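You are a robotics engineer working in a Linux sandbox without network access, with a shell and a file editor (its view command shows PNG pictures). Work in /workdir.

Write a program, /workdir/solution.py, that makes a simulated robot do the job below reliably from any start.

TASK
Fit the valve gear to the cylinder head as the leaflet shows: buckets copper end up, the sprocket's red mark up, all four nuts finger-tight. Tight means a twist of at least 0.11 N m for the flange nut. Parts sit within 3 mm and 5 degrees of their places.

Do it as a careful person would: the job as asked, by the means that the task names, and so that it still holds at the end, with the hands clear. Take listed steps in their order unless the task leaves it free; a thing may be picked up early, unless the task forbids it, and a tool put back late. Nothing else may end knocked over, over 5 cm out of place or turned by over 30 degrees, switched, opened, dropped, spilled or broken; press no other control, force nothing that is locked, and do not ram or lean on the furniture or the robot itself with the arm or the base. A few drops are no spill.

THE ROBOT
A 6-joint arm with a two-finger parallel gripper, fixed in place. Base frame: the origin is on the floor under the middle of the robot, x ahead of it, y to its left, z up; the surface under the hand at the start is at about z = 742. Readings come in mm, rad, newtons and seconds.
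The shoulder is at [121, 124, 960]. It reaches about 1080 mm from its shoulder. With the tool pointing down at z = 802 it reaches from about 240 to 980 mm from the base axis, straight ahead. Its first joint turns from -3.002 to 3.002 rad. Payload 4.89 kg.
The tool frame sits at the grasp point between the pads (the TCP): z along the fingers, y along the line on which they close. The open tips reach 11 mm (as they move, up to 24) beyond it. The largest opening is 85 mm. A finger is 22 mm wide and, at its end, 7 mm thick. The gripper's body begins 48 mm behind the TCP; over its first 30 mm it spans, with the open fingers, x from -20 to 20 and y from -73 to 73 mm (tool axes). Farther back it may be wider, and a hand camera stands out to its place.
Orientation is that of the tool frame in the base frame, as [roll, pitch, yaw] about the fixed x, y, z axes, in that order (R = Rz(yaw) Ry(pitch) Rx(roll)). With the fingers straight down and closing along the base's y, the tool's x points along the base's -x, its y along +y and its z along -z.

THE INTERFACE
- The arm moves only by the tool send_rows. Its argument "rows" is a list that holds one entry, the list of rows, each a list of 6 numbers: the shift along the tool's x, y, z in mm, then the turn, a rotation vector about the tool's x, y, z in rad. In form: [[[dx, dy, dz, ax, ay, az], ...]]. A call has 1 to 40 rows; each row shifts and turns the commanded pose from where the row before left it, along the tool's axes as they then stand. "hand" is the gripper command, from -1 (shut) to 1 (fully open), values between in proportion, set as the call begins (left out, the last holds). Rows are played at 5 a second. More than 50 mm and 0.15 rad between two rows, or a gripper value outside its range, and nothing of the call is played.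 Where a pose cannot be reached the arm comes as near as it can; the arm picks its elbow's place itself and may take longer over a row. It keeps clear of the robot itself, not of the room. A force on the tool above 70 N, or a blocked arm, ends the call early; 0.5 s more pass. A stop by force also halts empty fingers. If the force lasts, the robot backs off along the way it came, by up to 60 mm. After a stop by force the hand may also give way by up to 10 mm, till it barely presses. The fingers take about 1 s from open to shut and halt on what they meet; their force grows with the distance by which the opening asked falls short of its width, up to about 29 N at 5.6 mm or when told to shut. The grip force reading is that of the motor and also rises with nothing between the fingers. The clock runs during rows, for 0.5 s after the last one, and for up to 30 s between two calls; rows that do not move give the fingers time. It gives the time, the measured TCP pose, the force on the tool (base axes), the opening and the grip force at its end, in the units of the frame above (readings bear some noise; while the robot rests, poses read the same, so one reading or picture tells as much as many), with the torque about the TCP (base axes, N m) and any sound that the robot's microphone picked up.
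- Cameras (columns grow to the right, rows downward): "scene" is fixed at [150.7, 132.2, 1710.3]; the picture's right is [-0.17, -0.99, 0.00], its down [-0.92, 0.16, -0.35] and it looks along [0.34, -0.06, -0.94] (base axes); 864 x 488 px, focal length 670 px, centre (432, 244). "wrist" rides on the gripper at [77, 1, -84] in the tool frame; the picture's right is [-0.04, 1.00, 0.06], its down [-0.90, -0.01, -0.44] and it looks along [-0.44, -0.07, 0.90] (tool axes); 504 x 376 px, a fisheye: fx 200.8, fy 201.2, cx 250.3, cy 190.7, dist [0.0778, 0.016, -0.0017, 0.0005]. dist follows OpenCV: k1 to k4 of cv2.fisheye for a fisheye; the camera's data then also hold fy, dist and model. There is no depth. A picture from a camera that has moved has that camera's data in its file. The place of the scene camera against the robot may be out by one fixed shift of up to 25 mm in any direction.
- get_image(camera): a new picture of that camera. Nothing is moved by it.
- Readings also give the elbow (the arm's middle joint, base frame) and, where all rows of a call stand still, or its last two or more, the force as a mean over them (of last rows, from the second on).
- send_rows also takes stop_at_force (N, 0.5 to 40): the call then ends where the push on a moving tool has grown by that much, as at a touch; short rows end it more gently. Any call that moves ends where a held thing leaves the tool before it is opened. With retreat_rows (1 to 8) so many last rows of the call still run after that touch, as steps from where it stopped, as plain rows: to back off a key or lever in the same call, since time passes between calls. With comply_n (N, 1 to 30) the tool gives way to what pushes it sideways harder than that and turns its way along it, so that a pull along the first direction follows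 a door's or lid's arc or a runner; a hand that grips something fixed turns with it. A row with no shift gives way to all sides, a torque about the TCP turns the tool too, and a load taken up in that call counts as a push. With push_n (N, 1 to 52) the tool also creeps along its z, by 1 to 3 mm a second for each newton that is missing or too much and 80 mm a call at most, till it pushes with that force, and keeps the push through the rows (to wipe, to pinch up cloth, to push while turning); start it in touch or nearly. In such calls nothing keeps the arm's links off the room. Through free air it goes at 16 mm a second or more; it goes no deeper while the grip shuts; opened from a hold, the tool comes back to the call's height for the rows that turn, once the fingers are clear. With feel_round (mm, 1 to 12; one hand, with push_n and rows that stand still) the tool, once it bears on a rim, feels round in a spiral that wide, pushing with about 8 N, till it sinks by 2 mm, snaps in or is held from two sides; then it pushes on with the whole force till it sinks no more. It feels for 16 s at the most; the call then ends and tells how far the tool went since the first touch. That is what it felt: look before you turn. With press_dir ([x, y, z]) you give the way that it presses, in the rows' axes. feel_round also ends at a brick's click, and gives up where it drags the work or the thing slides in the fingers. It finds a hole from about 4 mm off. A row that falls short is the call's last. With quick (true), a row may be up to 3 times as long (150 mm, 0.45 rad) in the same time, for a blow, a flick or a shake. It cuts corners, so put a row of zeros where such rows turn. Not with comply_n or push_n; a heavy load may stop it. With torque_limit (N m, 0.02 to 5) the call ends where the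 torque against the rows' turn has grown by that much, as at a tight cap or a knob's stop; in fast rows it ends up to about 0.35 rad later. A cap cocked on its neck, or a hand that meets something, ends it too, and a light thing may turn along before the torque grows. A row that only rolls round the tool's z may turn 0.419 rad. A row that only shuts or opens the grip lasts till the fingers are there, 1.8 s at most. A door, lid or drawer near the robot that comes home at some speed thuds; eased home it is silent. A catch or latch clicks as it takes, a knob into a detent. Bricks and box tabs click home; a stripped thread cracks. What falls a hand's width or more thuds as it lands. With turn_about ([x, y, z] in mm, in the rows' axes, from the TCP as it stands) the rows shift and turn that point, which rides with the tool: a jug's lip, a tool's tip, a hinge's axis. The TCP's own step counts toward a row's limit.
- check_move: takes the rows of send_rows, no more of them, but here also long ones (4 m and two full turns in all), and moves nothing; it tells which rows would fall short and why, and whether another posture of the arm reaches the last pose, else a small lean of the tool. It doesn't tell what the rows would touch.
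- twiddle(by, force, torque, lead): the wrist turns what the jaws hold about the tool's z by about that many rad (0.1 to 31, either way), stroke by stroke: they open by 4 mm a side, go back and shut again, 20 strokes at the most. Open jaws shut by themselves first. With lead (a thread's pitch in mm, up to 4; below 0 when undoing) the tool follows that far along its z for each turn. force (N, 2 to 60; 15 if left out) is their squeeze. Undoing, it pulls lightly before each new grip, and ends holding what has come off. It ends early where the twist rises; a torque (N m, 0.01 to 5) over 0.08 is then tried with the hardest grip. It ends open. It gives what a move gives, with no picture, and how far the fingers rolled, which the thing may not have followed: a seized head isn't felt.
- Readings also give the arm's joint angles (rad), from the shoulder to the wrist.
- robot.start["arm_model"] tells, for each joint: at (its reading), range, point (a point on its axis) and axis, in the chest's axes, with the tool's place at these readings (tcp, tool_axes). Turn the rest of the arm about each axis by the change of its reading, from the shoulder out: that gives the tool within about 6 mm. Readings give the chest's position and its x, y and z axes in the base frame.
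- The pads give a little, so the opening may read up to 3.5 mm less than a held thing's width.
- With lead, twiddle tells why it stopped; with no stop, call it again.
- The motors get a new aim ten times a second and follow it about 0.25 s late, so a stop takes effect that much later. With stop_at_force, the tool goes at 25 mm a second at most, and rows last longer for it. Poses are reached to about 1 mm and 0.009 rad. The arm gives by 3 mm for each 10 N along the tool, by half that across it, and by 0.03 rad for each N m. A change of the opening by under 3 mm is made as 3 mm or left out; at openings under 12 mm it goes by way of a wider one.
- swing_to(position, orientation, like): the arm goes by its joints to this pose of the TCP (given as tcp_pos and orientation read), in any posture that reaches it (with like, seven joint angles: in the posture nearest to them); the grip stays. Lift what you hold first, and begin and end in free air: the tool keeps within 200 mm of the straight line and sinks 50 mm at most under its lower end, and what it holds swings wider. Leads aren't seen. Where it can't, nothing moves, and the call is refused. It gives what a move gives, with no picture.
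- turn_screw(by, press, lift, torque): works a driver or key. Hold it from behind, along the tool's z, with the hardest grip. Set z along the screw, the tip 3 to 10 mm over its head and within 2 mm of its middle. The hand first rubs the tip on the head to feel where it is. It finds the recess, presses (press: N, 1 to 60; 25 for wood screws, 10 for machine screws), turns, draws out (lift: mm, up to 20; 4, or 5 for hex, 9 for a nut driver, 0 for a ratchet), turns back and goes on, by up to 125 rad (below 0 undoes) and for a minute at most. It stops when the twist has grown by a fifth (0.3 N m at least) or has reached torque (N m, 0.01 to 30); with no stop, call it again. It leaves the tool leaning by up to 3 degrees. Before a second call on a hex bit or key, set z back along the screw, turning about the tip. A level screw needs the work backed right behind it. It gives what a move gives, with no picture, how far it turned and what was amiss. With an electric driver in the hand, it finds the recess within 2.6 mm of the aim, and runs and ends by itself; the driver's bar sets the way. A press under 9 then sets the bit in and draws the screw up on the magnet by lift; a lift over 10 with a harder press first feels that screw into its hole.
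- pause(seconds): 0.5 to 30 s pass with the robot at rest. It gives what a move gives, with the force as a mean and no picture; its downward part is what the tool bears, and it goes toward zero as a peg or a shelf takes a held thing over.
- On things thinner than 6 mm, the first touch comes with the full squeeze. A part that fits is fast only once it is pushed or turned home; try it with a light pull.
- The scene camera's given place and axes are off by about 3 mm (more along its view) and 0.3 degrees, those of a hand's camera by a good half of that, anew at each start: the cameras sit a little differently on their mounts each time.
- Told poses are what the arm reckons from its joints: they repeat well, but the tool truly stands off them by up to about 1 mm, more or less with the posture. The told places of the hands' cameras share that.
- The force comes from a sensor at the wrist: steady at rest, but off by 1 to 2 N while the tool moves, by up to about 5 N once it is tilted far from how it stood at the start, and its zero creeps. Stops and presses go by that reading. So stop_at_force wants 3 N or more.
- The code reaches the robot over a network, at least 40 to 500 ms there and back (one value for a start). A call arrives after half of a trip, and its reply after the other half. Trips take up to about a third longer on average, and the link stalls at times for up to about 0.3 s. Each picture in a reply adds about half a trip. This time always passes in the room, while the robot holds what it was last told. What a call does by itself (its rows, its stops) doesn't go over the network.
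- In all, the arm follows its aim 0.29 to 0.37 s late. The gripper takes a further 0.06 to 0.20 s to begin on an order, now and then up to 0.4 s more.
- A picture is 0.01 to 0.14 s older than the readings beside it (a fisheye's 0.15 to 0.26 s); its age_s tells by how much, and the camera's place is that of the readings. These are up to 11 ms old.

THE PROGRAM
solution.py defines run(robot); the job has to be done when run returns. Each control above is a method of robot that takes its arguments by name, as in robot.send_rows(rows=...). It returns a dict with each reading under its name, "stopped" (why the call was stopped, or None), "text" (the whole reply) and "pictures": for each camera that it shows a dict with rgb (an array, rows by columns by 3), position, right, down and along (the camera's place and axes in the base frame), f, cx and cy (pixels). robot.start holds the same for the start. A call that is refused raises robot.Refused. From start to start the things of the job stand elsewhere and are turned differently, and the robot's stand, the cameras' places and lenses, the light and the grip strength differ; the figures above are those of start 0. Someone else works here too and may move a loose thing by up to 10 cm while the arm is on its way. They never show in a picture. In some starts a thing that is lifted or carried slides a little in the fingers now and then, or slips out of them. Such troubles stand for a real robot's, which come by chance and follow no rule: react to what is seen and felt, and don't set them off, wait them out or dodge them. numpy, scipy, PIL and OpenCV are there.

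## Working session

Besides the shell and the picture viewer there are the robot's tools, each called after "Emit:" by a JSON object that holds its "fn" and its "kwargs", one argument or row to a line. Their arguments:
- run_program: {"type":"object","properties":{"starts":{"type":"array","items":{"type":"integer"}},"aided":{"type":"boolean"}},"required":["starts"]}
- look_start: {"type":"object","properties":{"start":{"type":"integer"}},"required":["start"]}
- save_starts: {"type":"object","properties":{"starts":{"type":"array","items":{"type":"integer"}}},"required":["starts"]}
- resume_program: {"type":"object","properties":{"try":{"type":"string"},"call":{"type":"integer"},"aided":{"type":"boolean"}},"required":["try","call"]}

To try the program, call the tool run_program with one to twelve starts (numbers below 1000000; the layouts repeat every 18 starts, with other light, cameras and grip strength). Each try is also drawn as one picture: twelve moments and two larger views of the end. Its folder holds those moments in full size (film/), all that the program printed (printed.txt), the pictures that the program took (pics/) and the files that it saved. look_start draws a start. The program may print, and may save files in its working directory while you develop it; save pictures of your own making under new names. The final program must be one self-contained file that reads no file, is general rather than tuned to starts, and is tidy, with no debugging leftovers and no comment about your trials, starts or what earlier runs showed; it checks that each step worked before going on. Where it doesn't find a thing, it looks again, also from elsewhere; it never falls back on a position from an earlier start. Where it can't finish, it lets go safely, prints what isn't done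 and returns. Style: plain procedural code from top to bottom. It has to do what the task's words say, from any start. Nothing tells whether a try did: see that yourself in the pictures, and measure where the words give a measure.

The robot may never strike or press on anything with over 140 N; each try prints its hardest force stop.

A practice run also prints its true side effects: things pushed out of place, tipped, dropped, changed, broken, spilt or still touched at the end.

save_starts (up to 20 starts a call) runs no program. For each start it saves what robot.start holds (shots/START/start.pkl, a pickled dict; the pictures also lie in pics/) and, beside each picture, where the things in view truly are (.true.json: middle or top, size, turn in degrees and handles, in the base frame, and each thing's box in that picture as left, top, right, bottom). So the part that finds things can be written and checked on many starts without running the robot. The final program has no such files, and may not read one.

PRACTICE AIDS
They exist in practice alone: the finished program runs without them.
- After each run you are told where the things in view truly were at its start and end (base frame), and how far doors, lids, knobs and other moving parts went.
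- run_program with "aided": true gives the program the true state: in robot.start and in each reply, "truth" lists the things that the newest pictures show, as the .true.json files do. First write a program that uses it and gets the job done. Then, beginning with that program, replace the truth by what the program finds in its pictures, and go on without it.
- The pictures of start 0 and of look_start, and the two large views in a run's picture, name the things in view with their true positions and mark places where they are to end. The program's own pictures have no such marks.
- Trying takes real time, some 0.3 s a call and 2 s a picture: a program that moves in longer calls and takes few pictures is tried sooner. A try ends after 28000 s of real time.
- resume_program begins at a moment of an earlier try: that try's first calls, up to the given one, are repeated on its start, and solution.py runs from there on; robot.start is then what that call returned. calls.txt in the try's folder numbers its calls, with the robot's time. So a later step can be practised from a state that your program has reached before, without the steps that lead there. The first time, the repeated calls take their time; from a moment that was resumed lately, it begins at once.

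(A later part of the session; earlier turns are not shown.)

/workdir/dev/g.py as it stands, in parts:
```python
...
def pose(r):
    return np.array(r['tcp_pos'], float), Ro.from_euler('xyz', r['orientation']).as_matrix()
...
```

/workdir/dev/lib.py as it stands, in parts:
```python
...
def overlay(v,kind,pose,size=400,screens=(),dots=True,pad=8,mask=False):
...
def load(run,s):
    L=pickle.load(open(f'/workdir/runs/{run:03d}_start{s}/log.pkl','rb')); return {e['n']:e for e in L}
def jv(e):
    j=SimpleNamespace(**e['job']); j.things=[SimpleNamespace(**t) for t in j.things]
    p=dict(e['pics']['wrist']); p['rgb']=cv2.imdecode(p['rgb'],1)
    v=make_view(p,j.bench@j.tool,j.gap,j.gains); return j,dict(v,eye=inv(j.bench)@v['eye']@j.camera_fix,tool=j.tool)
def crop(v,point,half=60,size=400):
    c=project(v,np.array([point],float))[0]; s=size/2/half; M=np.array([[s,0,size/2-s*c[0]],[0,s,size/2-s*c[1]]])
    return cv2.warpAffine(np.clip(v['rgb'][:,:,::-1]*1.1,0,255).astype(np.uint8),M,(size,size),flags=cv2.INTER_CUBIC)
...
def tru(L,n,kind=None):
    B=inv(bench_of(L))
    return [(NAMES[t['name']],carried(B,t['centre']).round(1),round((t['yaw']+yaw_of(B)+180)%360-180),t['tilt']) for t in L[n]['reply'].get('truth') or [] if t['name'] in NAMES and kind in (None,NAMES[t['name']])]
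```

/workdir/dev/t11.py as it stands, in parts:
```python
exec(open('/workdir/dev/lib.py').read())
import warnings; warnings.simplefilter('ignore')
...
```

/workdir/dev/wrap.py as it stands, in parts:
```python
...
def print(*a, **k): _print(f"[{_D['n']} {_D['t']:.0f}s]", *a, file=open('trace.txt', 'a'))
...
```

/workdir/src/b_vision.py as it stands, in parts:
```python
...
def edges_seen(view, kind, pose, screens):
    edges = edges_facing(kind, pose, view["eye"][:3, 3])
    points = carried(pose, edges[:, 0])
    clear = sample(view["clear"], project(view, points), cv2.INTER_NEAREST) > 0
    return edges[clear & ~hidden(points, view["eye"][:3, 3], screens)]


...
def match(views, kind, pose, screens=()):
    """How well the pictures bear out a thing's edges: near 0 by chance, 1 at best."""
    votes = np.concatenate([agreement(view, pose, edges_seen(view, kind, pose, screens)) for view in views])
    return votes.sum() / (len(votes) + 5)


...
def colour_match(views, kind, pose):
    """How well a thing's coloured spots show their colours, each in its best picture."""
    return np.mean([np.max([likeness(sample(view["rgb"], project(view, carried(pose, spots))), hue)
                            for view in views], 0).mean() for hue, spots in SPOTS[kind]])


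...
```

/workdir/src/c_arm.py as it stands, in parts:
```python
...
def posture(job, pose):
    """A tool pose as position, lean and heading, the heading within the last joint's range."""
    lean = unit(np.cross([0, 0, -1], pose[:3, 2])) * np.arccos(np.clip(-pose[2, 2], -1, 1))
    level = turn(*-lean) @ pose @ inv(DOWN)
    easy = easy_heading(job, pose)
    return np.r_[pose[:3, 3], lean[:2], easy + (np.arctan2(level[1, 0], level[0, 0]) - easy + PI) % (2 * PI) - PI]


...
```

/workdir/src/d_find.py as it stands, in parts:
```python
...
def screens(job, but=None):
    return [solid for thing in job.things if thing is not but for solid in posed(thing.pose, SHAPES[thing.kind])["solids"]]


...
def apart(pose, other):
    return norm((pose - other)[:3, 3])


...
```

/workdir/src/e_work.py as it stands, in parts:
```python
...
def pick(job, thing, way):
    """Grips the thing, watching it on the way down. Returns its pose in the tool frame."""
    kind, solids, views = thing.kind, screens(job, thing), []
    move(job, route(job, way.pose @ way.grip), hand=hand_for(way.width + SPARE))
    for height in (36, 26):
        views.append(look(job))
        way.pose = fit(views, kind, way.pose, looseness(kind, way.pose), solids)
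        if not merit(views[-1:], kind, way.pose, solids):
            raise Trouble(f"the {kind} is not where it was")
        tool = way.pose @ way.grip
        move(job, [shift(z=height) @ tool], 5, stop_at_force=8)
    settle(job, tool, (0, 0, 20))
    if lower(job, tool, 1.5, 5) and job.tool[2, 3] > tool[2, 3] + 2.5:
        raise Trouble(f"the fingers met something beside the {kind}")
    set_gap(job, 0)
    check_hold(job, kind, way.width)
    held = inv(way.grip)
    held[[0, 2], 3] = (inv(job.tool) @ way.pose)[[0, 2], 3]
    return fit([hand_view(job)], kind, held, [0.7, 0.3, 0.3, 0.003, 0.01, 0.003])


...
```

Emit:
{"fn": "run_program", "kwargs": {
  "starts": [3,16,26,2,12,14],
  "aided": true
}}

```text
start 3: the program ran to its end; ended at 1177 s after 563 calls; force stops 0; side effects: none; picture: runs/013_start3/film.png
truly, at the start (base frame, mm): tappet bucket middle [466.0, -115.0, 745.0], turned -116.0 degrees; tappet bucket middle [351.0, -239.0, 745.0], turned -73.0 degrees; tappet bucket middle [568.0, -366.0, 745.0], turned 44.0 degrees; tappet bucket middle [520.0, -319.0, 745.0], turned 145.0 degrees; camshaft middle [192.0, -294.0, 754.0], turned -154.0 degrees; bearing cap middle [236.0, -490.0, 741.0], turned -119.0 degrees; bearing cap middle [167.0, -596.0, 741.0], turned -3.0 degrees; oil pipe middle [414.0, -165.0, 765.0], turned -138.0 degrees; flange nut middle [257.0, -388.0, 739.0], turned 82.0 degrees; flange nut middle [395.0, -496.0, 739.0], turned 151.0 degrees; flange nut middle [85.0, -488.0, 739.0], turned -157.0 degrees; flange nut middle [270.0, -603.0, 739.0], turned -172.0 degrees; valve gear leaflet middle [495.0, -618.0, 865.0], turned -143.0 degrees
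truly, at the end (base frame, mm): tappet bucket middle [304.0, -460.0, 779.0], turned 99.0 degrees; tappet bucket middle [415.0, -360.0, 779.0], turned 144.0 degrees; tappet bucket middle [342.0, -427.0, 779.0], turned -49.0 degrees; tappet bucket middle [379.0, -394.0, 779.0], turned 52.0 degrees; camshaft middle [351.0, -419.0, 806.0], turned -138.0 degrees; bearing cap middle [322.0, -444.0, 815.0], turned 42.0 degrees; bearing cap middle [397.0, -377.0, 815.0], turned 43.0 degrees; oil pipe middle [390.0, -442.0, 799.0], turned 42.0 degrees; flange nut middle [257.0, -388.0, 739.0], turned 82.0 degrees; flange nut middle [395.0, -496.0, 739.0], turned 151.0 degrees; flange nut middle [381.0, -359.0, 831.0], turned -113.0 degrees; flange nut middle [270.0, -603.0, 739.0], turned -172.0 degrees; valve gear leaflet middle [495.0, -618.0, 865.0], turned -143.0 degrees

start 16: the program ran to its end; ended at 832 s after 457 calls; force stops 0; side effects: none; picture: runs/013_start16/film.png
truly, at the start (base frame, mm): tappet bucket middle [614.0, -199.0, 747.0], turned -65.0 degrees; tappet bucket middle [435.0, -152.0, 747.0], turned 46.0 degrees; tappet bucket middle [567.0, -56.0, 747.0], turned -53.0 degrees; tappet bucket middle [557.0, -225.0, 747.0], turned -171.0 degrees; camshaft middle [262.0, -222.0, 753.0], turned 35.0 degrees; bearing cap middle [301.0, -484.0, 743.0], turned 49.0 degrees; bearing cap middle [415.0, -643.0, 743.0], turned -170.0 degrees; oil pipe middle [473.0, -93.0, 767.0], turned -131.0 degrees; flange nut middle [441.0, -238.0, 741.0], turned -74.0 degrees; flange nut middle [526.0, -379.0, 741.0], turned 119.0 degrees; flange nut middle [337.0, -436.0, 741.0], turned -66.0 degrees; flange nut middle [234.0, -451.0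, 741.0], turned -159.0 degrees; large yellow gear middle [627.0, -91.0, 741.0], turned -79.0 degrees; large red gear middle [562.0, 43.0, 741.0], turned -130.0 degrees; pillar nut middle [731.0, -103.0, 741.0], turned -74.0 degrees; chain sprocket middle [709.0, -2.0, 741.0], turned -179.0 degrees
truly, at the end (base frame, mm): tappet bucket middle [601.0, -248.0, 747.0], turned -66.0 degrees; tappet bucket middle [496.0, -285.0, 781.0], turned 15.0 degrees; tappet bucket middle [567.0, -56.0, 747.0], turned -53.0 degrees; tappet bucket middle [557.0, -225.0, 747.0], turned -171.0 degrees; camshaft middle [262.0, -222.0, 753.0], turned 35.0 degrees; bearing cap middle [301.0, -484.0, 743.0], turned 49.0 degrees; bearing cap middle [415.0, -643.0, 743.0], turned -170.0 degrees; oil pipe middle [473.0, -93.0, 767.0], turned -131.0 degrees; flange nut middle [441.0, -238.0, 741.0], turned -74.0 degrees; flange nut middle [526.0, -379.0, 741.0], turned 119.0 degrees; flange nut middle [337.0, -436.0, 741.0], turned -66.0 degrees; flange nut middle [234.0, -451.0, 741.0], turned -159.0 degrees; large yellow gear middle [627.0, -91.0, 741.0], turned -79.0 degrees; valve gear leaflet middle [626.0, -486.0, 867.0], turned -131.0 degrees; pillar nut middle [731.0, -103.0, 741.0], turned -74.0 degrees; large red gear middle [562.0, 43.0, 741.0], turned -130.0 degrees

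start 26: the program ran to its end; ended at 572 s after 323 calls; force stops 0; side effects: none; picture: runs/013_start26/film.png
truly, at the start (base frame, mm): tappet bucket middle [481.0, -309.0, 763.0], turned 110.0 degrees; tappet bucket middle [359.0, -381.0, 763.0], turned -173.0 degrees; tappet bucket middle [627.0, -275.0, 763.0], turned 31.0 degrees; tappet bucket middle [568.0, -369.0, 763.0], turned -82.0 degrees; camshaft middle [299.0, -338.0, 784.0], turned -130.0 degrees; bearing cap middle [107.0, -591.0, 759.0], turned -106.0 degrees; bearing cap middle [237.0, -546.0, 759.0], turned -136.0 degrees; oil pipe middle [430.0, -198.0, 783.0], turned -130.0 degrees; flange nut middle [253.0, -484.0, 757.0], turned -19.0 degrees; flange nut middle [120.0, -508.0, 757.0], turned -126.0 degrees; flange nut middle [274.0, -676.0, 757.0], turned -133.0 degrees; flange nut middle [402.0, -588.0, 757.0], turned -100.0 degrees; valve gear leaflet middle [617.0, -606.0, 882.0], turned -128.0 degrees; large yellow gear middle [557.0, -125.0, 757.0], turned -176.0 degrees; pillar nut middle [708.0, -205.0, 757.0], turned -102.0 degrees
truly, at the end (base frame, mm): tappet bucket middle [457.0, -391.0, 797.0], turned 82.0 degrees; tappet bucket middle [359.0, -381.0, 763.0], turned -173.0 degrees; tappet bucket middle [627.0, -275.0, 763.0], turned 31.0 degrees; tappet bucket middle [568.0, -369.0, 763.0], turned -82.0 degrees; camshaft middle [299.0, -338.0, 784.0], turned -130.0 degrees; bearing cap middle [107.0, -591.0, 759.0], turned -106.0 degrees; bearing cap middle [237.0, -546.0, 759.0], turned -136.0 degrees; oil pipe middle [430.0, -198.0, 783.0], turned -130.0 degrees; flange nut middle [253.0, -484.0, 757.0], turned -19.0 degrees; flange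 nut middle [120.0, -508.0, 757.0], turned -126.0 degrees; flange nut middle [274.0, -676.0, 757.0], turned -133.0 degrees; flange nut middle [402.0, -588.0, 757.0], turned -100.0 degrees; valve gear leaflet middle [617.0, -606.0, 882.0], turned -128.0 degrees

start 2: the program ran to its end; ended at 979 s after 509 calls; force stops 0; side effects: none; picture: runs/013_start2/film.png
truly, at the start (base frame, mm): tappet bucket middle [485.0, -223.0, 748.0], turned 45.0 degrees; tappet bucket middle [399.0, -334.0, 748.0], turned -99.0 degrees; tappet bucket middle [628.0, -433.0, 748.0], turned -95.0 degrees; tappet bucket middle [514.0, -376.0, 748.0], turned -119.0 degrees; camshaft middle [180.0, -456.0, 753.0], turned 57.0 degrees; bearing cap middle [450.0, -617.0, 743.0], turned 147.0 degrees; bearing cap middle [139.0, -600.0, 743.0], turned 104.0 degrees; oil pipe middle [439.0, -274.0, 767.0], turned -142.0 degrees; flange nut middle [140.0, -654.0, 741.0], turned -75.0 degrees; flange nut middle [165.0, -689.0, 741.0], turned 116.0 degrees; flange nut middle [249.0, -595.0, 741.0], turned 0.0 degrees; flange nut middle [265.0, -687.0, 741.0], turned -104.0 degrees
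truly, at the end (base frame, mm): tappet bucket middle [427.0, -468.0, 782.0], turned 6.0 degrees; tappet bucket middle [387.0, -499.0, 782.0], turned -144.0 degrees; tappet bucket middle [628.0, -433.0, 748.0], turned -95.0 degrees; tappet bucket middle [595.0, -348.0, 748.0], turned -118.0 degrees; camshaft middle [180.0, -456.0, 753.0], turned 57.0 degrees; bearing cap middle [450.0, -617.0, 743.0], turned 147.0 degrees; bearing cap middle [139.0, -600.0, 743.0], turned 104.0 degrees; oil pipe middle [439.0, -274.0, 767.0], turned -142.0 degrees; flange nut middle [140.0, -654.0, 741.0], turned -75.0 degrees; flange nut middle [165.0, -689.0, 741.0], turned 116.0 degrees; flange nut middle [249.0, -595.0, 741.0], turned 0.0 degrees; flange nut middle [265.0, -687.0, 741.0], turned -104.0 degrees; large yellow gear middle [619.0, -300.0, 741.0], turned -173.0 degrees; pillar nut middle [697.0, -350.0, 741.0], turned -163.0 degrees; chain sprocket middle [698.0, -250.0, 742.0], turned -94.0 degrees; pillar nut middle [742.0, -292.0, 741.0], turned 178.0 degrees

start 12: the program ran to its end; ended at 667 s after 353 calls; force stops 0; side effects: none; picture: runs/013_start12/film.png
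truly, at the start (base frame, mm): tappet bucket middle [603.0, -232.0, 763.0], turned -165.0 degrees; tappet bucket middle [211.0, -470.0, 763.0], turned 125.0 degrees; tappet bucket middle [523.0, -273.0, 763.0], turned -145.0 degrees; tappet bucket middle [375.0, -372.0, 763.0], turned -39.0 degrees; camshaft middle [647.0, -355.0, 768.0], turned -145.0 degrees; bearing cap middle [487.0, -502.0, 758.0], turned 113.0 degrees; bearing cap middle [327.0, -769.0, 758.0], turned 101.0 degrees; oil pipe middle [474.0, -214.0, 782.0], turned -139.0 degrees; flange nut middle [326.0, -417.0, 756.0], turned -126.0 degrees; flange nut middle [432.0, -553.0, 756.0], turned 23.0 degrees; flange nut middle [294.0, -528.0, 756.0], turned 133.0 degrees; flange nut middle [373.0, -600.0, 756.0], turned 55.0 degrees; scrap tray middle [100.0, -654.0, 764.0], turned -117.0 degrees
truly, at the end (base frame, mm): tappet bucket middle [603.0, -232.0, 763.0], turned -165.0 degrees; tappet bucket middle [471.0, -409.0, 797.0], turned 69.0 degrees; tappet bucket middle [523.0, -273.0, 763.0], turned -145.0 degrees; tappet bucket middle [375.0, -372.0, 763.0], turned -39.0 degrees; camshaft middle [647.0, -355.0, 768.0], turned -145.0 degrees; bearing cap middle [487.0, -502.0, 758.0], turned 113.0 degrees; bearing cap middle [327.0, -769.0, 758.0], turned 101.0 degrees; oil pipe middle [474.0, -214.0, 782.0], turned -139.0 degrees; flange nut middle [326.0, -417.0, 756.0], turned -126.0 degrees; flange nut middle [432.0, -553.0, 756.0], turned 23.0 degrees; flange nut middle [294.0, -528.0, 756.0], turned 133.0 degrees; flange nut middle [373.0, -600.0, 756.0], turned 55.0 degrees; large yellow gear middle [652.0, -160.0, 756.0], turned -167.0 degrees; pillar nut middle [745.0, -269.0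, 756.0], turned -121.0 degrees; chain sprocket middle [734.0, -173.0, 757.0], turned -171.0 degrees; pillar nut middle [768.0, -226.0, 756.0], turned -81.0 degrees

start 14: the program ran to its end; ended at 941 s after 425 calls; force stops 0; side effects: none; picture: runs/013_start14/film.png
truly, at the start (base frame, mm): tappet bucket middle [466.0, -191.0, 757.0], turned -120.0 degrees; tappet bucket middle [223.0, -539.0, 757.0], turned 115.0 degrees; tappet bucket middle [528.0, -286.0, 757.0], turned -162.0 degrees; tappet bucket middle [452.0, -467.0, 757.0], turned -132.0 degrees; camshaft middle [211.0, -308.0, 763.0], turned 49.0 degrees; bearing cap middle [342.0, -588.0, 753.0], turned -10.0 degrees; bearing cap middle [189.0, -506.0, 753.0], turned -36.0 degrees; oil pipe middle [401.0, -201.0, 777.0], turned -136.0 degrees; flange nut middle [46.0, -513.0, 751.0], turned -60.0 degrees; flange nut middle [124.0, -423.0, 751.0], turned -145.0 degrees; flange nut middle [175.0, -593.0, 751.0], turned 52.0 degrees; flange nut middle [82.0, -483.0, 751.0], turned -115.0 degrees; filter cover middle [-98.0, -627.0, 779.0], turned -126.0 degrees; scrap tray middle [40.0, -718.0, 759.0], turned -121.0 degrees
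truly, at the end (base frame, mm): tappet bucket middle [372.0, -430.0, 791.0], turned 122.0 degrees; tappet bucket middle [239.0, -520.0, 760.0], turned 136.0 degrees; tappet bucket middle [409.0, -395.0, 791.0], turned 98.0 degrees; tappet bucket middle [492.0, -487.0, 757.0], turned -116.0 degrees; camshaft middle [211.0, -308.0, 763.0], turned 49.0 degrees; bearing cap middle [342.0, -588.0, 753.0], turned -10.0 degrees; bearing cap middle [189.0, -506.0, 753.0], turned -36.0 degrees; oil pipe middle [401.0, -201.0, 777.0], turned -136.0 degrees; flange nut middle [46.0, -513.0, 751.0], turned -60.0 degrees; flange nut middle [124.0, -423.0, 751.0], turned -145.0 degrees; flange nut middle [175.0, -593.0, 751.0], turned 52.0 degrees; flange nut middle [82.0, -483.0, 751.0], turned -115.0 degrees; valve gear leaflet middle [572.0, -603.0, 877.0], turned -139.0 degrees; large yellow gear middle [547.0, -193.0, 751.0], turned -150.0 degrees; pillar nut middle [660.0, -227.0, 751.0], turned -144.0 degrees
```

```bash
cd /workdir && for s in 3 26; do echo == $s; cut -c1-210 runs/013_start$s/trace.txt | grep -v 'survey'; done; for s in 2 12 14 16; do echo == $s; grep -E 'Trying|press|Stopped|CRASH' runs/013_start$s/trace.txt | cut -c1-120; done
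```

```text
== 3
[17 29s]    calibrate [ 360.6 -409.7  783.7] [  -0.     0.1 -137.6] fix [-0.5 -0.   0.2] [-0.3  0.1 -0.1] gains [1.05 0.98 0.98]
[31 44s]    plan bucket direct True cost 17 w 26 take [-108.9 -132.4  -13.5   -0.    -0.     1. ] give [-75.    0.   25.5  -0.   -0.   -1.6] room 13.2
[40 72s]    pick bucket at [-108.8 -132.5  -39.4] held [-0.78  0.25 26.64] gap 25.7
[42 79s]    held_now bucket d [ 0.   -0.3   0.03] turn [-0.  -0.1  0. ]
[54 116s]    press bucket True 0.8
[57 118s]    plan bucket direct True cost 16 w 26 take [-180.3   40.1  -13.     0.     0.     0. ] give [-25.   -0.   25.5   0.    0.   -1.6] room 20.0
[65 136s]    pick bucket at [-180.    40.6  -38.9] held [ 0.22  0.06 26.35] gap 25.7
[67 141s]    held_now bucket d [-0.09 -0.13  0.21] turn [ 0.  -1.4 -0. ]
[77 177s]    press bucket True 0.9
[80 179s]    plan bucket direct True cost 14 w 26 take [-183.7  107.8  -12.7    0.    -0.     0.1] give [25.   0.  25.5 -0.  -0.  -1.6] room 20.0
[89 198s]    pick bucket at [-183.2  108.   -38.5] held [-0.46  0.09 26.11] gap 26.1
[91 204s]    held_now bucket d [-0.05  0.    0.62] turn [-0.  -0.1  0. ]
[95 216s]    stop: send_rows stopped in row 2: it sank and bears again, or is held from two sides;  F [0.6, 0.1, -0.2] gap 26.1
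[99 226s]    press bucket True 1.2
[102 228s]    plan bucket direct True cost 16 w 26 take [-276.8 -147.1  -13.    -0.     0.     1. ] give [75.  -0.  25.5  0.   0.  -1.6] room 13.0
[111 247s]    pick bucket at [-277.4 -147.   -39.1] held [ 0.06  0.12 24.64] gap 25.7
[113 254s]    held_now bucket d [-0.27 -0.12 -0.07] turn [-0.  -2.3 -0. ]
[121 272s]    press bucket True 1.0
[124 274s]    plan pipe direct True cost 4 w 12 take [-205.6 -144.8   19.9    0.     0.     1.5] give [-0.  44.3 54.  -0.  -0.  -1.6] room 20.0
[132 291s]    pick pipe at [-205.3 -144.6  -19.2] held [-0.05 -0.15 39.24] gap 12.1
[134 299s]    held_now pipe d [ 0.1  -0.07  1.37] turn [ 0.  -0.2 -0. ]
[141 317s]    press pipe True 0.5
[166 357s]    examine camshaft [  35.  -195.4  -31.6] [ 10.4  -2.8 -16.2] -> [  34.9 -195.6  -30.8] [ 11.7  -2.7 -16.1] 0.74
[168 357s]    plan camshaft direct True cost 26 w 14.6 take [  38.9 -196.7  -13.6   -0.    -0.     1.3] give [ 5.   0.  39.   0.   0.   1.6] room 3.2
[176 382s]    pick camshaft at [  35.  -195.6  -30.6] held [-4.61 -0.13 17.11] gap 14.4
[178 386s]    held_now camshaft d [0.16 0.23 0.11] turn [ 0. -0. -0.]
[189 404s]    timing [ 0.49 -0.34 22.46] 15.2 0.68
[199 424s]    timing [ 0.77 -0.26 22.26] -0.2 0.78
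[201 424s]    plan cap direct True cost 22 w 16 take [267.8   8.2 -20.4   0.    0.   -0.8] give [-50.   0.  59.  -0.   0.   0.] room 20.0
[209 440s]    pick cap at [268.2   8.3 -43.2] held [ 0.79  0.02 23.07] gap 16.0
[211 446s]    held_now cap d [-0.25  0.27  2.43] turn [ 0.  -0.5 -0. ]
[218 465s]    press cap True 0.4
[221 467s]    plan cap direct False cost 7 w 66 take [150.8 -22.1 -28.   -0.1   0.4  -1.2] give [ 153.8 -156.2  -28.1   -0.3    0.3   -0.8] room 8.7
[232 489s]    pick cap at [145.9 -24.  -43.1] held [-0.17 -0.01 15.  ] gap 65.9
[234 494s]    held_now cap d [-0.05 -0.09  0.45] turn [-0.  -0.1  0. ]
[250 525s]    examine cap [ 150. -160.  -43.] [ 0.  0. 45.] -> [ 149.8 -159.2  -43.1] [-0.2 -0.3 44.8] 1.00
[252 525s]    plan cap direct True cost 24 w 16 take [ 149.7 -159.2  -20.1    0.    -0.    -2.4] give [50.  0. 59. -0.  0.  0.] room 20.0
[260 542s]    pick cap at [ 150.  -159.5  -43.1] held [ 0.62  0.1  22.6 ] gap 16.0
[261 545s]    stop: send_rows stopped in row 12: the held thing left the tool; the commanded pose is F [-0.4, -0.3, -0.1] gap 0.0
[261 545s] Trying again: stopped in row 12: the held thing left the tool; the commanded pose is now the measured one
[287 584s]    examine cap [ 156.1 -107.6  -43. ] [ 0.1  0.  99.5] -> [ 155.9 -107.7  -42.9] [ 0.   1.6 99.7] 1.07
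[289 584s]    plan cap direct True cost 22 w 16 take [ 155.8 -107.   -19.9   -0.    -0.    -1.4] give [50.  0. 59. -0.  0.  0.] room 20.0
[297 604s]    pick cap at [ 156.  -107.7  -43.1] held [ 0.69 -0.04 24.88] gap 16.0
[299 608s]    held_now cap d [0.12 0.03 0.06] turn [-0.  -0.3  0. ]
[305 628s]    press cap True 0.6
[308 629s]    plan nut direct True cost 4 w 13.8 take [ 256.7 -127.5  -23.6    0.    -0.    -0.9] give [-50.  -24.   75.5  -0.    0.    0. ] room 20.0
[316 646s]    pick nut at [ 256.5 -127.4  -45.2] held [-0.02 -0.01 22.54] gap 14.8
[318 651s]    held_now nut d [ 0.03  0.01 -0.11] turn [-0.   0.1  0. ]
[322 662s]    stop: send_rows stopped in row 2: it sank and bears again, or is held from two sides;  F [1.8, -0.5, -0.4] gap 14.8
[325 818s]    stop: twiddle the twist at the wrist rose to the torque asked for F [0.1, 0.5, -0.6] gap 19.9
[329 828s]    press nut True 0.5
[332 830s]    plan nut direct True cost 7 w 13.8 take [ 61.8 -85.4 -23.6   0.    0.   -0.1] give [-50.   24.   75.5  -0.    0.    0. ] room 7.3
[336 838s] Trying again: the nut is not where it was
[362 875s]    examine nut [ 61.7 -85.5 -45. ] [0.1 0.  0. ] -> [ 61.7 -85.5 -45.1] [-1.1 -1.1  0.1] 1.00
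[364 875s]    plan nut direct True cost 5 w 13.8 take [ 61.3 -85.1 -23.6  -0.   -0.    0. ] give [-50.   24.   75.5   0.   -0.   -0. ] room 10.8
[368 888s] Trying again: the nut is not where it was
[410 946s]    examine nut [ 61.6 -85.6 -44.9] [-0. -0.  0.] -> [ 61.8 -85.6 -45.2] [-1.3 -1.   0. ] 1.01
[412 946s]    plan nut direct True cost 8 w 13.8 take [ 61.4 -85.1 -23.7  -0.   -0.    0.1] give [-50.   24.   75.5   0.   -0.   -0. ] room 7.0
[416 959s] Trying again: the nut is not where it was
[458 1017s]    examine nut [ 61.5 -85.6 -45. ] [ 0.1 -0.1 -0. ] -> [ 61.6 -85.7 -44.6] [-0.2 -0.3  0. ] 0.98
[460 1017s]    plan nut direct True cost 5 w 13.8 take [ 61.5 -85.6 -23.1  -0.   -0.    0. ] give [-50.   24.   75.5   0.   -0.   -0. ] room 12.4
[464 1030s] Trying again: the nut is not where it was
[506 1088s]    examine nut [ 61.6 -85.4 -45.1] [ 0.1 -0.  -0. ] -> [ 61.6 -85.8 -45.1] [-1.8 -0.2  0.1] 1.00
[508 1088s]    plan nut direct True cost 7 w 13.8 take [ 61.6 -85.1 -23.7  -0.   -0.    0.1] give [-50.   24.   75.5   0.   -0.   -0. ] room 8.1
[512 1100s] Trying again: the nut is not where it was
[554 1159s]    examine nut [ 61.7 -85.4 -45. ] [ 0.1 -0.1 -0. ] -> [ 61.7 -85.6 -45. ] [-1.7 -1.2  0.1] 1.00
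[556 1159s]    plan nut direct True cost 8 w 13.8 take [ 61.2 -85.  -23.6  -0.   -0.    0.1] give [-50.   24.   75.5   0.   -0.   -0. ] room 7.3
[560 1172s] Trying again: the nut is not where it was
[562 1175s] Stopped: a nut could not be fitted. Not fitted: 3 x nut.
[563 1177s] END cpu 40
== 26
[17 28s]    calibrate [ 408.6 -447.9  801. ] [  -0.    0. -130.] fix [-0.1  0.2  1.9] [-0.2  0.3 -0. ] gains [1.07 1.03 0.92]
[31 44s]    plan bucket direct True cost 16 w 26 take [-152.9  -34.6  -12.8   -0.    -0.    -1.1] give [-75.    0.   25.5  -0.   -0.   -1.6] room 13.6
[39 72s]    pick bucket at [-152.7  -34.3  -38.4] held [-0.39  0.14 26.32] gap 25.6
[41 75s]    held_now bucket d [-0.08 -0.03 -0.12] turn [-0.  -0.1  0. ]
[49 94s]    press bucket True 1.0
[52 96s]    plan bucket direct True cost 17 w 26 take [-19.2 -81.2 -12.9   0.   -0.   -0.2] give [-25.   -0.   25.5   0.    0.   -1.6] room 10.3
[54 100s] Trying again: the bucket is not where it was
[80 142s]    examine bucket [-19.3 -81.2 -38.4] [ 0.1 -0.  -0. ] -> [-19.2 -81.2 -38.2] [ 0.7 -0.3 -0. ] 1.00
[82 142s]    plan bucket direct True cost 17 w 26 take [-19.3 -81.5 -12.7   0.   -0.    0.1] give [-25.   -0.   25.5   0.    0.   -1.6] room 11.5
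[84 150s] Trying again: the bucket is not where it was
[126 216s]    examine bucket [-19.3 -81.4 -38.3] [0.1 0.1 0. ] -> [-19.1 -81.1 -38.2] [ 0.2 -0.   0. ] 1.01
[139 248s]    examine bucket [-163.5   71.3  -38.4] [ 180.    -0.1 -180. ] -> [-163.2   71.5  -38.1] [-0.3 -0.1  0. ] 0.94
[141 248s]    plan bucket direct True cost 16 w 26 take [-19.1 -81.2 -12.7   0.   -0.    0.1] give [-25.   -0.   25.5   0.    0.   -1.6] room 11.7
[143 254s] Trying again: the bucket is not where it was
[185 320s]    examine bucket [-19.3 -81.3 -38.3] [0.1 0.1 0. ] -> [-19.2 -81.1 -38.3] [ 0.3 -0.3  0. ] 1.01
[198 352s]    examine bucket [-163.5   71.2  -38.3] [ 179.9   -0.1 -180. ] -> [-163.1   71.4  -38.3] [-0.2  0.   0. ] 0.93
[200 352s]    plan bucket direct True cost 16 w 26 take [-19.4 -81.2 -12.8   0.   -0.    0.1] give [-25.   -0.   25.5   0.    0.   -1.6] room 11.9
[202 359s] Trying again: the bucket is not where it was
[244 425s]    examine bucket [-19.2 -81.4 -38.4] [ 0.1 -0.1 -0. ] -> [-19.  -81.2 -38.4] [ 0.5 -0.2 -0. ] 1.01
[257 457s]    examine bucket [-163.6   71.2  -38.3] [ 179.9   -0.1 -180. ] -> [-163.1   71.3  -38.1] [-0.6 -0.2  0. ] 0.94
[259 457s]    plan bucket direct True cost 16 w 26 take [-19.1 -81.4 -12.9   0.   -0.    0.1] give [-25.   -0.   25.5   0.    0.   -1.6] room 12.1
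[261 464s] Trying again: the bucket is not where it was
[303 529s]    examine bucket [-19.2 -81.4 -38.5] [-0.  0. -0.] -> [-19.3 -81.2 -38.2] [ 0.2 -0.2  0. ] 1.01
[316 560s]    examine bucket [-163.5   71.   -38.2] [ 179.9   -0.  -180. ] -> [-163.2   71.4  -38.2] [0.1 0.3 0. ] 0.92
[318 560s]    plan bucket direct True cost 16 w 26 take [-19.4 -81.3 -12.7   0.   -0.   -0.1] give [-25.   -0.   25.5   0.    0.   -1.6] room 11.1
[320 566s] Trying again: the bucket is not where it was
[322 570s] Stopped: a bucket could not be fitted. Not fitted: 3 x bucket, 1 x pipe, 1 x camshaft, 2 x cap, 4 x nut.
[323 572s] END cpu 95
== 2
[33 64s] Trying again: the bucket is not where it was
[119 246s]    press bucket True 1.6
[148 301s] Trying again: the bucket is not where it was
[178 359s] Trying again: the bucket is not where it was
[226 450s] Trying again: the bucket is not where it was
[287 574s]    press bucket True 1.3
[292 581s] Trying again: the bucket is not where it was
[322 638s] Trying again: the bucket is not where it was
[368 723s] Trying again: the bucket is not where it was
[414 807s] Trying again: the bucket is not where it was
[460 890s] Trying again: the bucket is not where it was
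[506 973s] Trying again: the bucket is not where it was
[508 977s] Stopped: a bucket could not be fitted. Not fitted: 2 x bucket, 1 x pipe, 1 x camshaft, 2 x cap, 4 x nut.
== 12
[33 64s] Trying again: the bucket is not where it was
[63 122s] Trying again: the bucket is not where it was
[129 249s]    press bucket True 0.3
[134 257s] Trying again: the bucket is not where it was
[164 316s] Trying again: the bucket is not where it was
[210 401s] Trying again: the bucket is not where it was
[256 486s] Trying again: the bucket is not where it was
[302 570s] Trying again: the bucket is not where it was
[350 660s] Trying again: the bucket is not where it was
[352 664s] Stopped: a bucket could not be fitted. Not fitted: 3 x bucket, 1 x pipe, 1 x camshaft, 2 x cap, 4 x nut.
== 14
[50 112s]    press bucket True 1.0
[62 137s] Trying again: stopped in row 6: the held thing left the tool; the commanded pose is now the measured one
[126 280s]    press bucket True 0.9
[165 366s] Trying again: stopped in row 6: the held thing left the tool; the commanded pose is now the measured one
[205 454s] Trying again: there is no way to take the bucket
[283 627s] Trying again: the fingers met something beside the bucket
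[338 748s] Trying again: there is no way to take the bucket
[380 841s] Trying again: there is no way to take the bucket
[422 934s] Trying again: there is no way to take the bucket
[424 939s] Stopped: a bucket could not be fitted. Not fitted: 2 x bucket, 1 x pipe, 1 x camshaft, 2 x cap, 4 x nut.
== 16
[33 61s] Trying again: the bucket is not where it was
[63 117s] Trying again: the bucket is not where it was
[123 230s] Trying again: the bucket is not where it was
[169 312s] Trying again: the bucket is not where it was
[235 438s]    press bucket True -0.5
[240 445s] Trying again: the bucket is not where it was
[270 502s] Trying again: the bucket is not where it was
[316 583s] Trying again: the bucket is not where it was
[362 665s] Trying again: the bucket is not where it was
[408 746s] Trying again: the bucket is not where it was
[454 826s] Trying again: the bucket is not where it was
[456 830s] Stopped: a bucket could not be fitted. Not fitted: 3 x bucket, 1 x pipe, 1 x camshaft, 2 x cap, 4 x nut.
```

```bash
cd /workdir && cat > dev/t12.py <<'EOF'
exec(open('/workdir/dev/lib.py').read())
ims=[]
for s,n in ((3,336),(26,54),(2,33),(2,148),(2,292),(12,33),(12,134),(16,33),(16,240)):
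    L=load(13,s); j,v=jv(L[n]); p=j.part; th=min(j.things,key=lambda t:apart(t.pose,p.pose)); sol=screens(j,th)
    print(s,n,p.kind,p.pose[:3,3].round(),'tool',posture(j,j.tool).round(1),'edges',len(edges_seen(v,p.kind,p.pose,sol)),'match',match([v],p.kind,p.pose,sol).round(2),'col',colour_match([v],p.kind,p.pose).round(2))
    ims.append(overlay(v,p.kind,p.pose,330,sol,pad=40,mask=True))
cv2.imwrite('v/a.png',np.vstack([np.hstack(ims[i:i+3]) for i in (0,3,6)]))
EOF
python3 dev/t12.py
```

```text
3 336 nut [ 62. -85. -45.] tool [ 62.1 -84.6  12.5   0.   -0.   -0.1] edges 76 match 0.67 col 0.15
26 54 bucket [-19. -81. -38.] tool [-19.8 -81.3 105.   -0.   -0.   -0.2] edges 112 match 0.76 col 0.0
2 33 bucket [-201.  -18.  -38.] tool [-201.1  -18.7  105.3    0.     0.     0. ] edges 115 match 0.67 col 0.09
2 148 bucket [-281.   10.  -38.] tool [-280.2    9.9  104.3   -0.     0.     0. ] edges 115 match 0.7 col 0.1
2 292 bucket [-281.   10.  -38.] tool [-281.1    9.8  104.3   -0.    -0.     0.2] edges 108 match 0.72 col 0.13
12 33 bucket [-203.  -67.  -39.] tool [-203.8  -66.6  104.5    0.     0.     0.1] edges 102 match 0.81 col 0.14
12 134 bucket [-290.  -46.  -39.] tool [-289.7  -46.6  104.7   -0.     0.     0.3] edges 102 match 0.79 col 0.25
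16 33 bucket [-160.    5.  -38.] tool [-160.5    4.9  104.5    0.    -0.     0.1] edges 118 match 0.64 col 0.02
16 240 bucket [-160.    5.  -38.] tool [-160.1    5.5  105.    -0.    -0.    -0.1] edges 118 match 0.66 col 0.04
```

View /workdir/v/a.png

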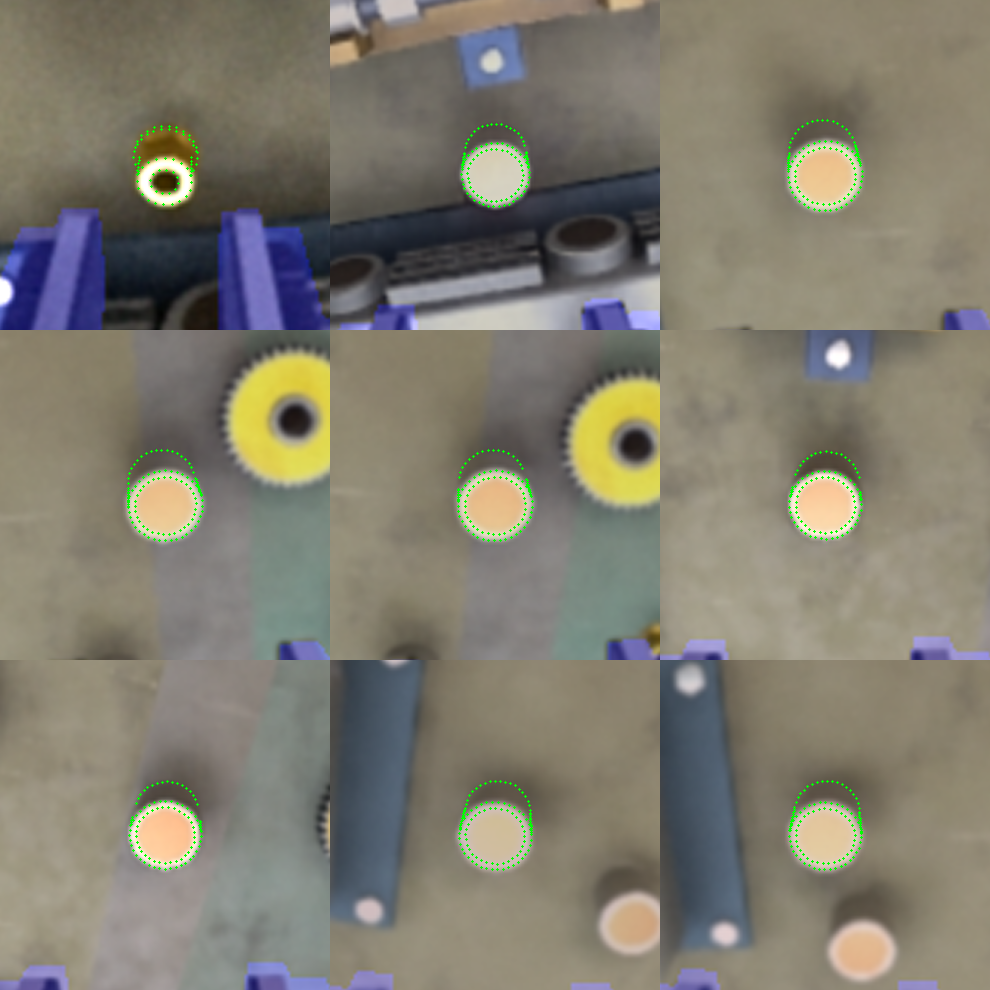

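```bash
cd /workdir && sed -i 's/        if not merit(views\[-1:\], kind, way.pose, solids):/        if match(views[-1:], kind, way.pose, solids) < LEAST_MATCH[kind]:/' src/e_work.py && cut -c1-230 runs/013_start14/trace.txt | grep -v survey | sed -n 6,40p; grep survey runs/013_start14/trace.txt | sed 's/holder.*cap//' | cut -c1-260
```

```text
[53 114s]    plan bucket direct True cost 17 w 26 take [158.9 -25.2 -13.4   0.    0.   -0.1] give [-25.   -0.   25.5   0.    0.   -1.6] room 11.0
[61 134s]    pick bucket at [158.5 -24.9 -39.4] held [-0.85  0.01 25.94] gap 25.6
[62 137s]    stop: send_rows stopped in row 6: the held thing left the tool; the commanded pose is  F [0.8, 0.3, 0.5] gap 0.0
[62 137s] Trying again: stopped in row 6: the held thing left the tool; the commanded pose is now the measured one
[102 218s]    examine bucket [74.7  0.5  1.5] [177.6  14.  179.7] -> nothing
[104 218s]    plan bucket direct True cost 16 w 26 take [-257.6 -106.4  -13.1   -0.     0.     0.4] give [-25.   -0.   25.5   0.    0.   -1.6] room 20.0
[116 246s]    pick bucket at [-258.5 -105.7  -39.1] held [-0.87 -0.12 26.64] gap 25.6
[118 252s]    held_now bucket d [-0.1  -0.05  0.87] turn [ 0.  -1.1 -0. ]
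[122 269s]    stop: send_rows stopped in row 2: it sank and bears again, or is held from two sides;  F [-0.2, 0.3, 0.6] gap 25.6
[126 280s]    press bucket True 0.9
[155 337s]    plan bucket direct True cost 16 w 26 take [-56.1  82.2 -13.   -0.    0.    0. ] give [25.   0.  25.5 -0.  -0.  -1.6] room 10.7
[164 364s]    pick bucket at [-56.6  82.9 -39. ] held [-0.48  0.01 26.26] gap 25.9
[165 366s]    stop: send_rows stopped in row 6: the held thing left the tool; the commanded pose is  F [0.3, 0.7, -0.3] gap 0.0
[165 366s] Trying again: stopped in row 6: the held thing left the tool; the commanded pose is now the measured one
[191 425s]    examine bucket [-71.7 123.9 -39.2] [ -6.8  89.9 102.6] -> [-71.3 123.7 -38.6] [  83.    74.6 -166.2] 0.98
[205 454s] Trying again: there is no way to take the bucket
[247 547s]    examine bucket [136.3 -27.7 -39. ] [  -0.    89.7 -172.7] -> [134.  -27.8 -35.8] [  32.    68.6 -139.9] 0.90
[260 576s]    examine bucket [-306.7  -49.   -38.5] [179.9   0.3 180. ] -> nothing
[276 604s]    plan bucket direct False cost 445 w 26 take [125.  -28.8 -18.    0.1  -0.5   1.7] give [-280.    15.9  -24.4    0.8   -0.    -0. ] room -7.1
[283 627s] Trying again: the fingers met something beside the bucket
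[325 716s]    examine bucket [136.5 -27.8 -39.1] [  -0.5   89.7 -172.1] -> [133.7 -27.8 -35.7] [  28.3   68.5 -143.7] 0.95
[338 748s]    examine bucket [-71.4 124.  -39.3] [ -4.2  89.9 105.3] -> [-71.3 123.7 -38.7] [  84.    75.  -165.1] 1.01
[338 748s] Trying again: there is no way to take the bucket
[380 841s]    examine bucket [-71.2 124.1 -39.2] [ -5.4  90.  103.8] -> [-71.3 123.7 -38.5] [  83.2   74.6 -166.3] 1.00
[380 841s] Trying again: there is no way to take the bucket
[422 934s]    examine bucket [-71.3 124.1 -39.2] [-163.8   90.   -55.2] -> [-71.3 123.7 -38.7] [  86.5   71.  -163.2] 1.01
[422 934s] Trying again: there is no way to take the bucket
[424 939s] Stopped: a bucket could not be fitted. Not fitted: 2 x bucket, 1 x pipe, 1 x camshaft, 2 x cap, 4 x nut.
[425 941s] END cpu 132
[29 53s]    survey  [160. -73. -43.] 1.0 1.01 | bucket [-236.    5.  -38.] 1.0 1.01 | bucket [159. -25. -39.] 1.0 0.99 | bucket [-258. -106.  -39.] 1.0 0.94 | bucket [-56.  82. -39.] 1.0 0.92 | nut [230. -20. -45.] 1.0 0.85 | nut [ 220. -164.  -45.] 1.0 0.82 |
[102 218s]    survey  [160. -73. -43.] 1.0 1.01 | bucket [-258. -106.  -39.] 1.0 0.95 | bucket [-56.  82. -39.] 1.0 0.93 | nut [ 149. -178.  -45.] 1.0 0.83 | nut [230. -19. -45.] 1.0 0.82 | nut [ 221. -163.  -45.] 1.0 0.82 | nut [ 268. -167.  -45.] 1.0 0.82
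[153 337s]    survey  [160. -73. -43.] 1.0 1.01 | bucket [-56.  82. -38.] 1.0 0.92 | nut [230. -20. -45.] 1.0 0.85 | nut [ 150. -178.  -45.] 1.0 0.85 | nut [ 221. -164.  -45.] 1.0 0.82 | nut [ 268. -167.  -45.] 1.0 0.82
[205 454s]    survey  [160. -73. -43.] 1.0 1.01 | nut [ 221. -163.  -45.] 1.0 0.85 | nut [230. -19. -45.] 1.0 0.81 | nut [ 149. -178.  -45.] 1.0 0.81 | nut [ 268. -167.  -45.] 1.0 0.80 | bucket [-71. 124. -39.] 0.0 0.98
[274 604s]    survey  [107.  93. -44.] 1.0 1.04 | nut [231. -20. -45.] 1.0 0.97 | nut [ 221. -163.  -45.] 1.0 0.89 | nut [ 268. -167.  -45.] 1.0 0.89 | nut [ 149. -178.  -45.] 1.0 0.89 | bucket [134. -28. -36.] 0.3 0.90
[338 748s]    survey  [107.  93. -43.] 1.0 1.03 | nut [230. -19. -45.] 1.0 0.97 | nut [ 268. -167.  -45.] 1.0 0.88 | nut [ 149. -178.  -45.] 1.0 0.87 | nut [ 221. -163.  -45.] 1.0 0.87 | bucket [134. -28. -36.] 0.3 0.95 | bucket [-71. 124. -39.] 0.0 1.01
[380 841s]    survey  [160. -73. -44.] 1.0 1.03 | bucket [134. -28. -36.] 0.3 0.83 | nut [231. -19. -45.] 1.0 0.96 | nut [ 268. -167.  -45.] 1.0 0.90 | nut [ 149. -178.  -45.] 1.0 0.89 | nut [ 221. -163.  -45.] 1.0 0.87 | bucket [-71. 124. -39.] 0.0 1.00
[422 934s]    survey  [107.  92. -43.] 1.0 1.04 | bucket [134. -28. -36.] 0.3 0.79 | nut [231. -20. -45.] 1.0 0.94 | nut [ 221. -163.  -45.] 1.0 0.88 | nut [ 268. -167.  -45.] 1.0 0.88 | nut [ 149. -178.  -45.] 1.0 0.85 | bucket [-71. 124. -39.] 0.0 1.01
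```

```bash
cd /workdir && cat > dev/pics.py <<'EOF'
# python3 dev/pics.py RUN START FROM TO x y z [half]  : crops round a bench point
exec(open('/workdir/dev/lib.py').read())
run,s,a,b=map(int,sys.argv[1:5]); P=list(map(float,sys.argv[5:8])); half=float(sys.argv[8]) if len(sys.argv)>8 else 60
L=load(run,s); ims=[]
for n in range(a,b+1):
    if n in L and 'pics' in L[n]:
        j,v=jv(L[n]); im=crop(v,P,half,330); cv2.putText(im,str(n),(5,20),0,.6,(0,255,255),2); ims.append(im)
ims=ims[:12]; c=min(4,len(ims)); ims+=[ims[0]*0]*(-len(ims)%c)
cv2.imwrite('v/a.png',np.vstack([np.hstack(ims[i:i+c]) for i in range(0,len(ims),c)]))
EOF
python3 dev/pics.py 13 14 180 205 100 -40 -35 80
```

```text
(no output)
```

```bash
cd /workdir && python3 dev/pics.py 13 14 178 191 -71 124 -38 110; cp v/a.png v/b.png; python3 dev/pics.py 13 14 234 247 134 -28 -36 110; python3 -c "
import cv2,numpy as np
cv2.imwrite('/workdir/v/a.png',np.vstack([cv2.imread('/workdir/v/b.png'),cv2.imread('/workdir/v/a.png')]))"; cat > /tmp/q.py <<'EOF'
exec(open('/workdir/dev/lib.py').read())
L=load(13,14)
for n in (191,247,283,290,325): print(n,tru(L,n,'bucket'))
EOF
cp /tmp/q.py dev/q.py; python3 dev/q.py
```

```text
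191 [('bucket', array([-24.8,  -0. ,  -4.1]), -102, 0), ('bucket', array([133.3, -27.9, -35.2]), -88, 70), ('bucket', array([-75.8,   0.6,  -4. ]), -126, 0), ('bucket', array([-71.4, 124.5, -37.9]), 20, 90)]
247 [('bucket', array([-24.8,  -0. ,  -4.1]), -102, 0), ('bucket', array([133.3, -27.9, -35.2]), -88, 70), ('bucket', array([-75.8,   0.6,  -4. ]), -126, 0), ('bucket', array([-71.4, 124.5, -37.9]), 20, 90)]
283 [('bucket', array([-24.8,  -0. ,  -4.1]), -102, 0), ('bucket', array([133.3, -27.9, -35.2]), -88, 70), ('bucket', array([-75.8,   0.6,  -4. ]), -126, 0), ('bucket', array([-71.4, 124.5, -37.9]), 20, 90)]
290 [('bucket', array([-24.8,  -0. ,  -4.1]), -102, 0), ('bucket', array([133.3, -27.9, -35.2]), -88, 70), ('bucket', array([-75.8,   0.6,  -4. ]), -126, 0), ('bucket', array([-71.4, 124.5, -37.9]), 20, 90)]
325 [('bucket', array([-24.8,  -0. ,  -4.1]), -102, 0), ('bucket', array([133.3, -27.9, -35.2]), -88, 70), ('bucket', array([-75.8,   0.6,  -4. ]), -126, 0), ('bucket', array([-71.4, 124.5, -37.9]), 20, 90)]
```

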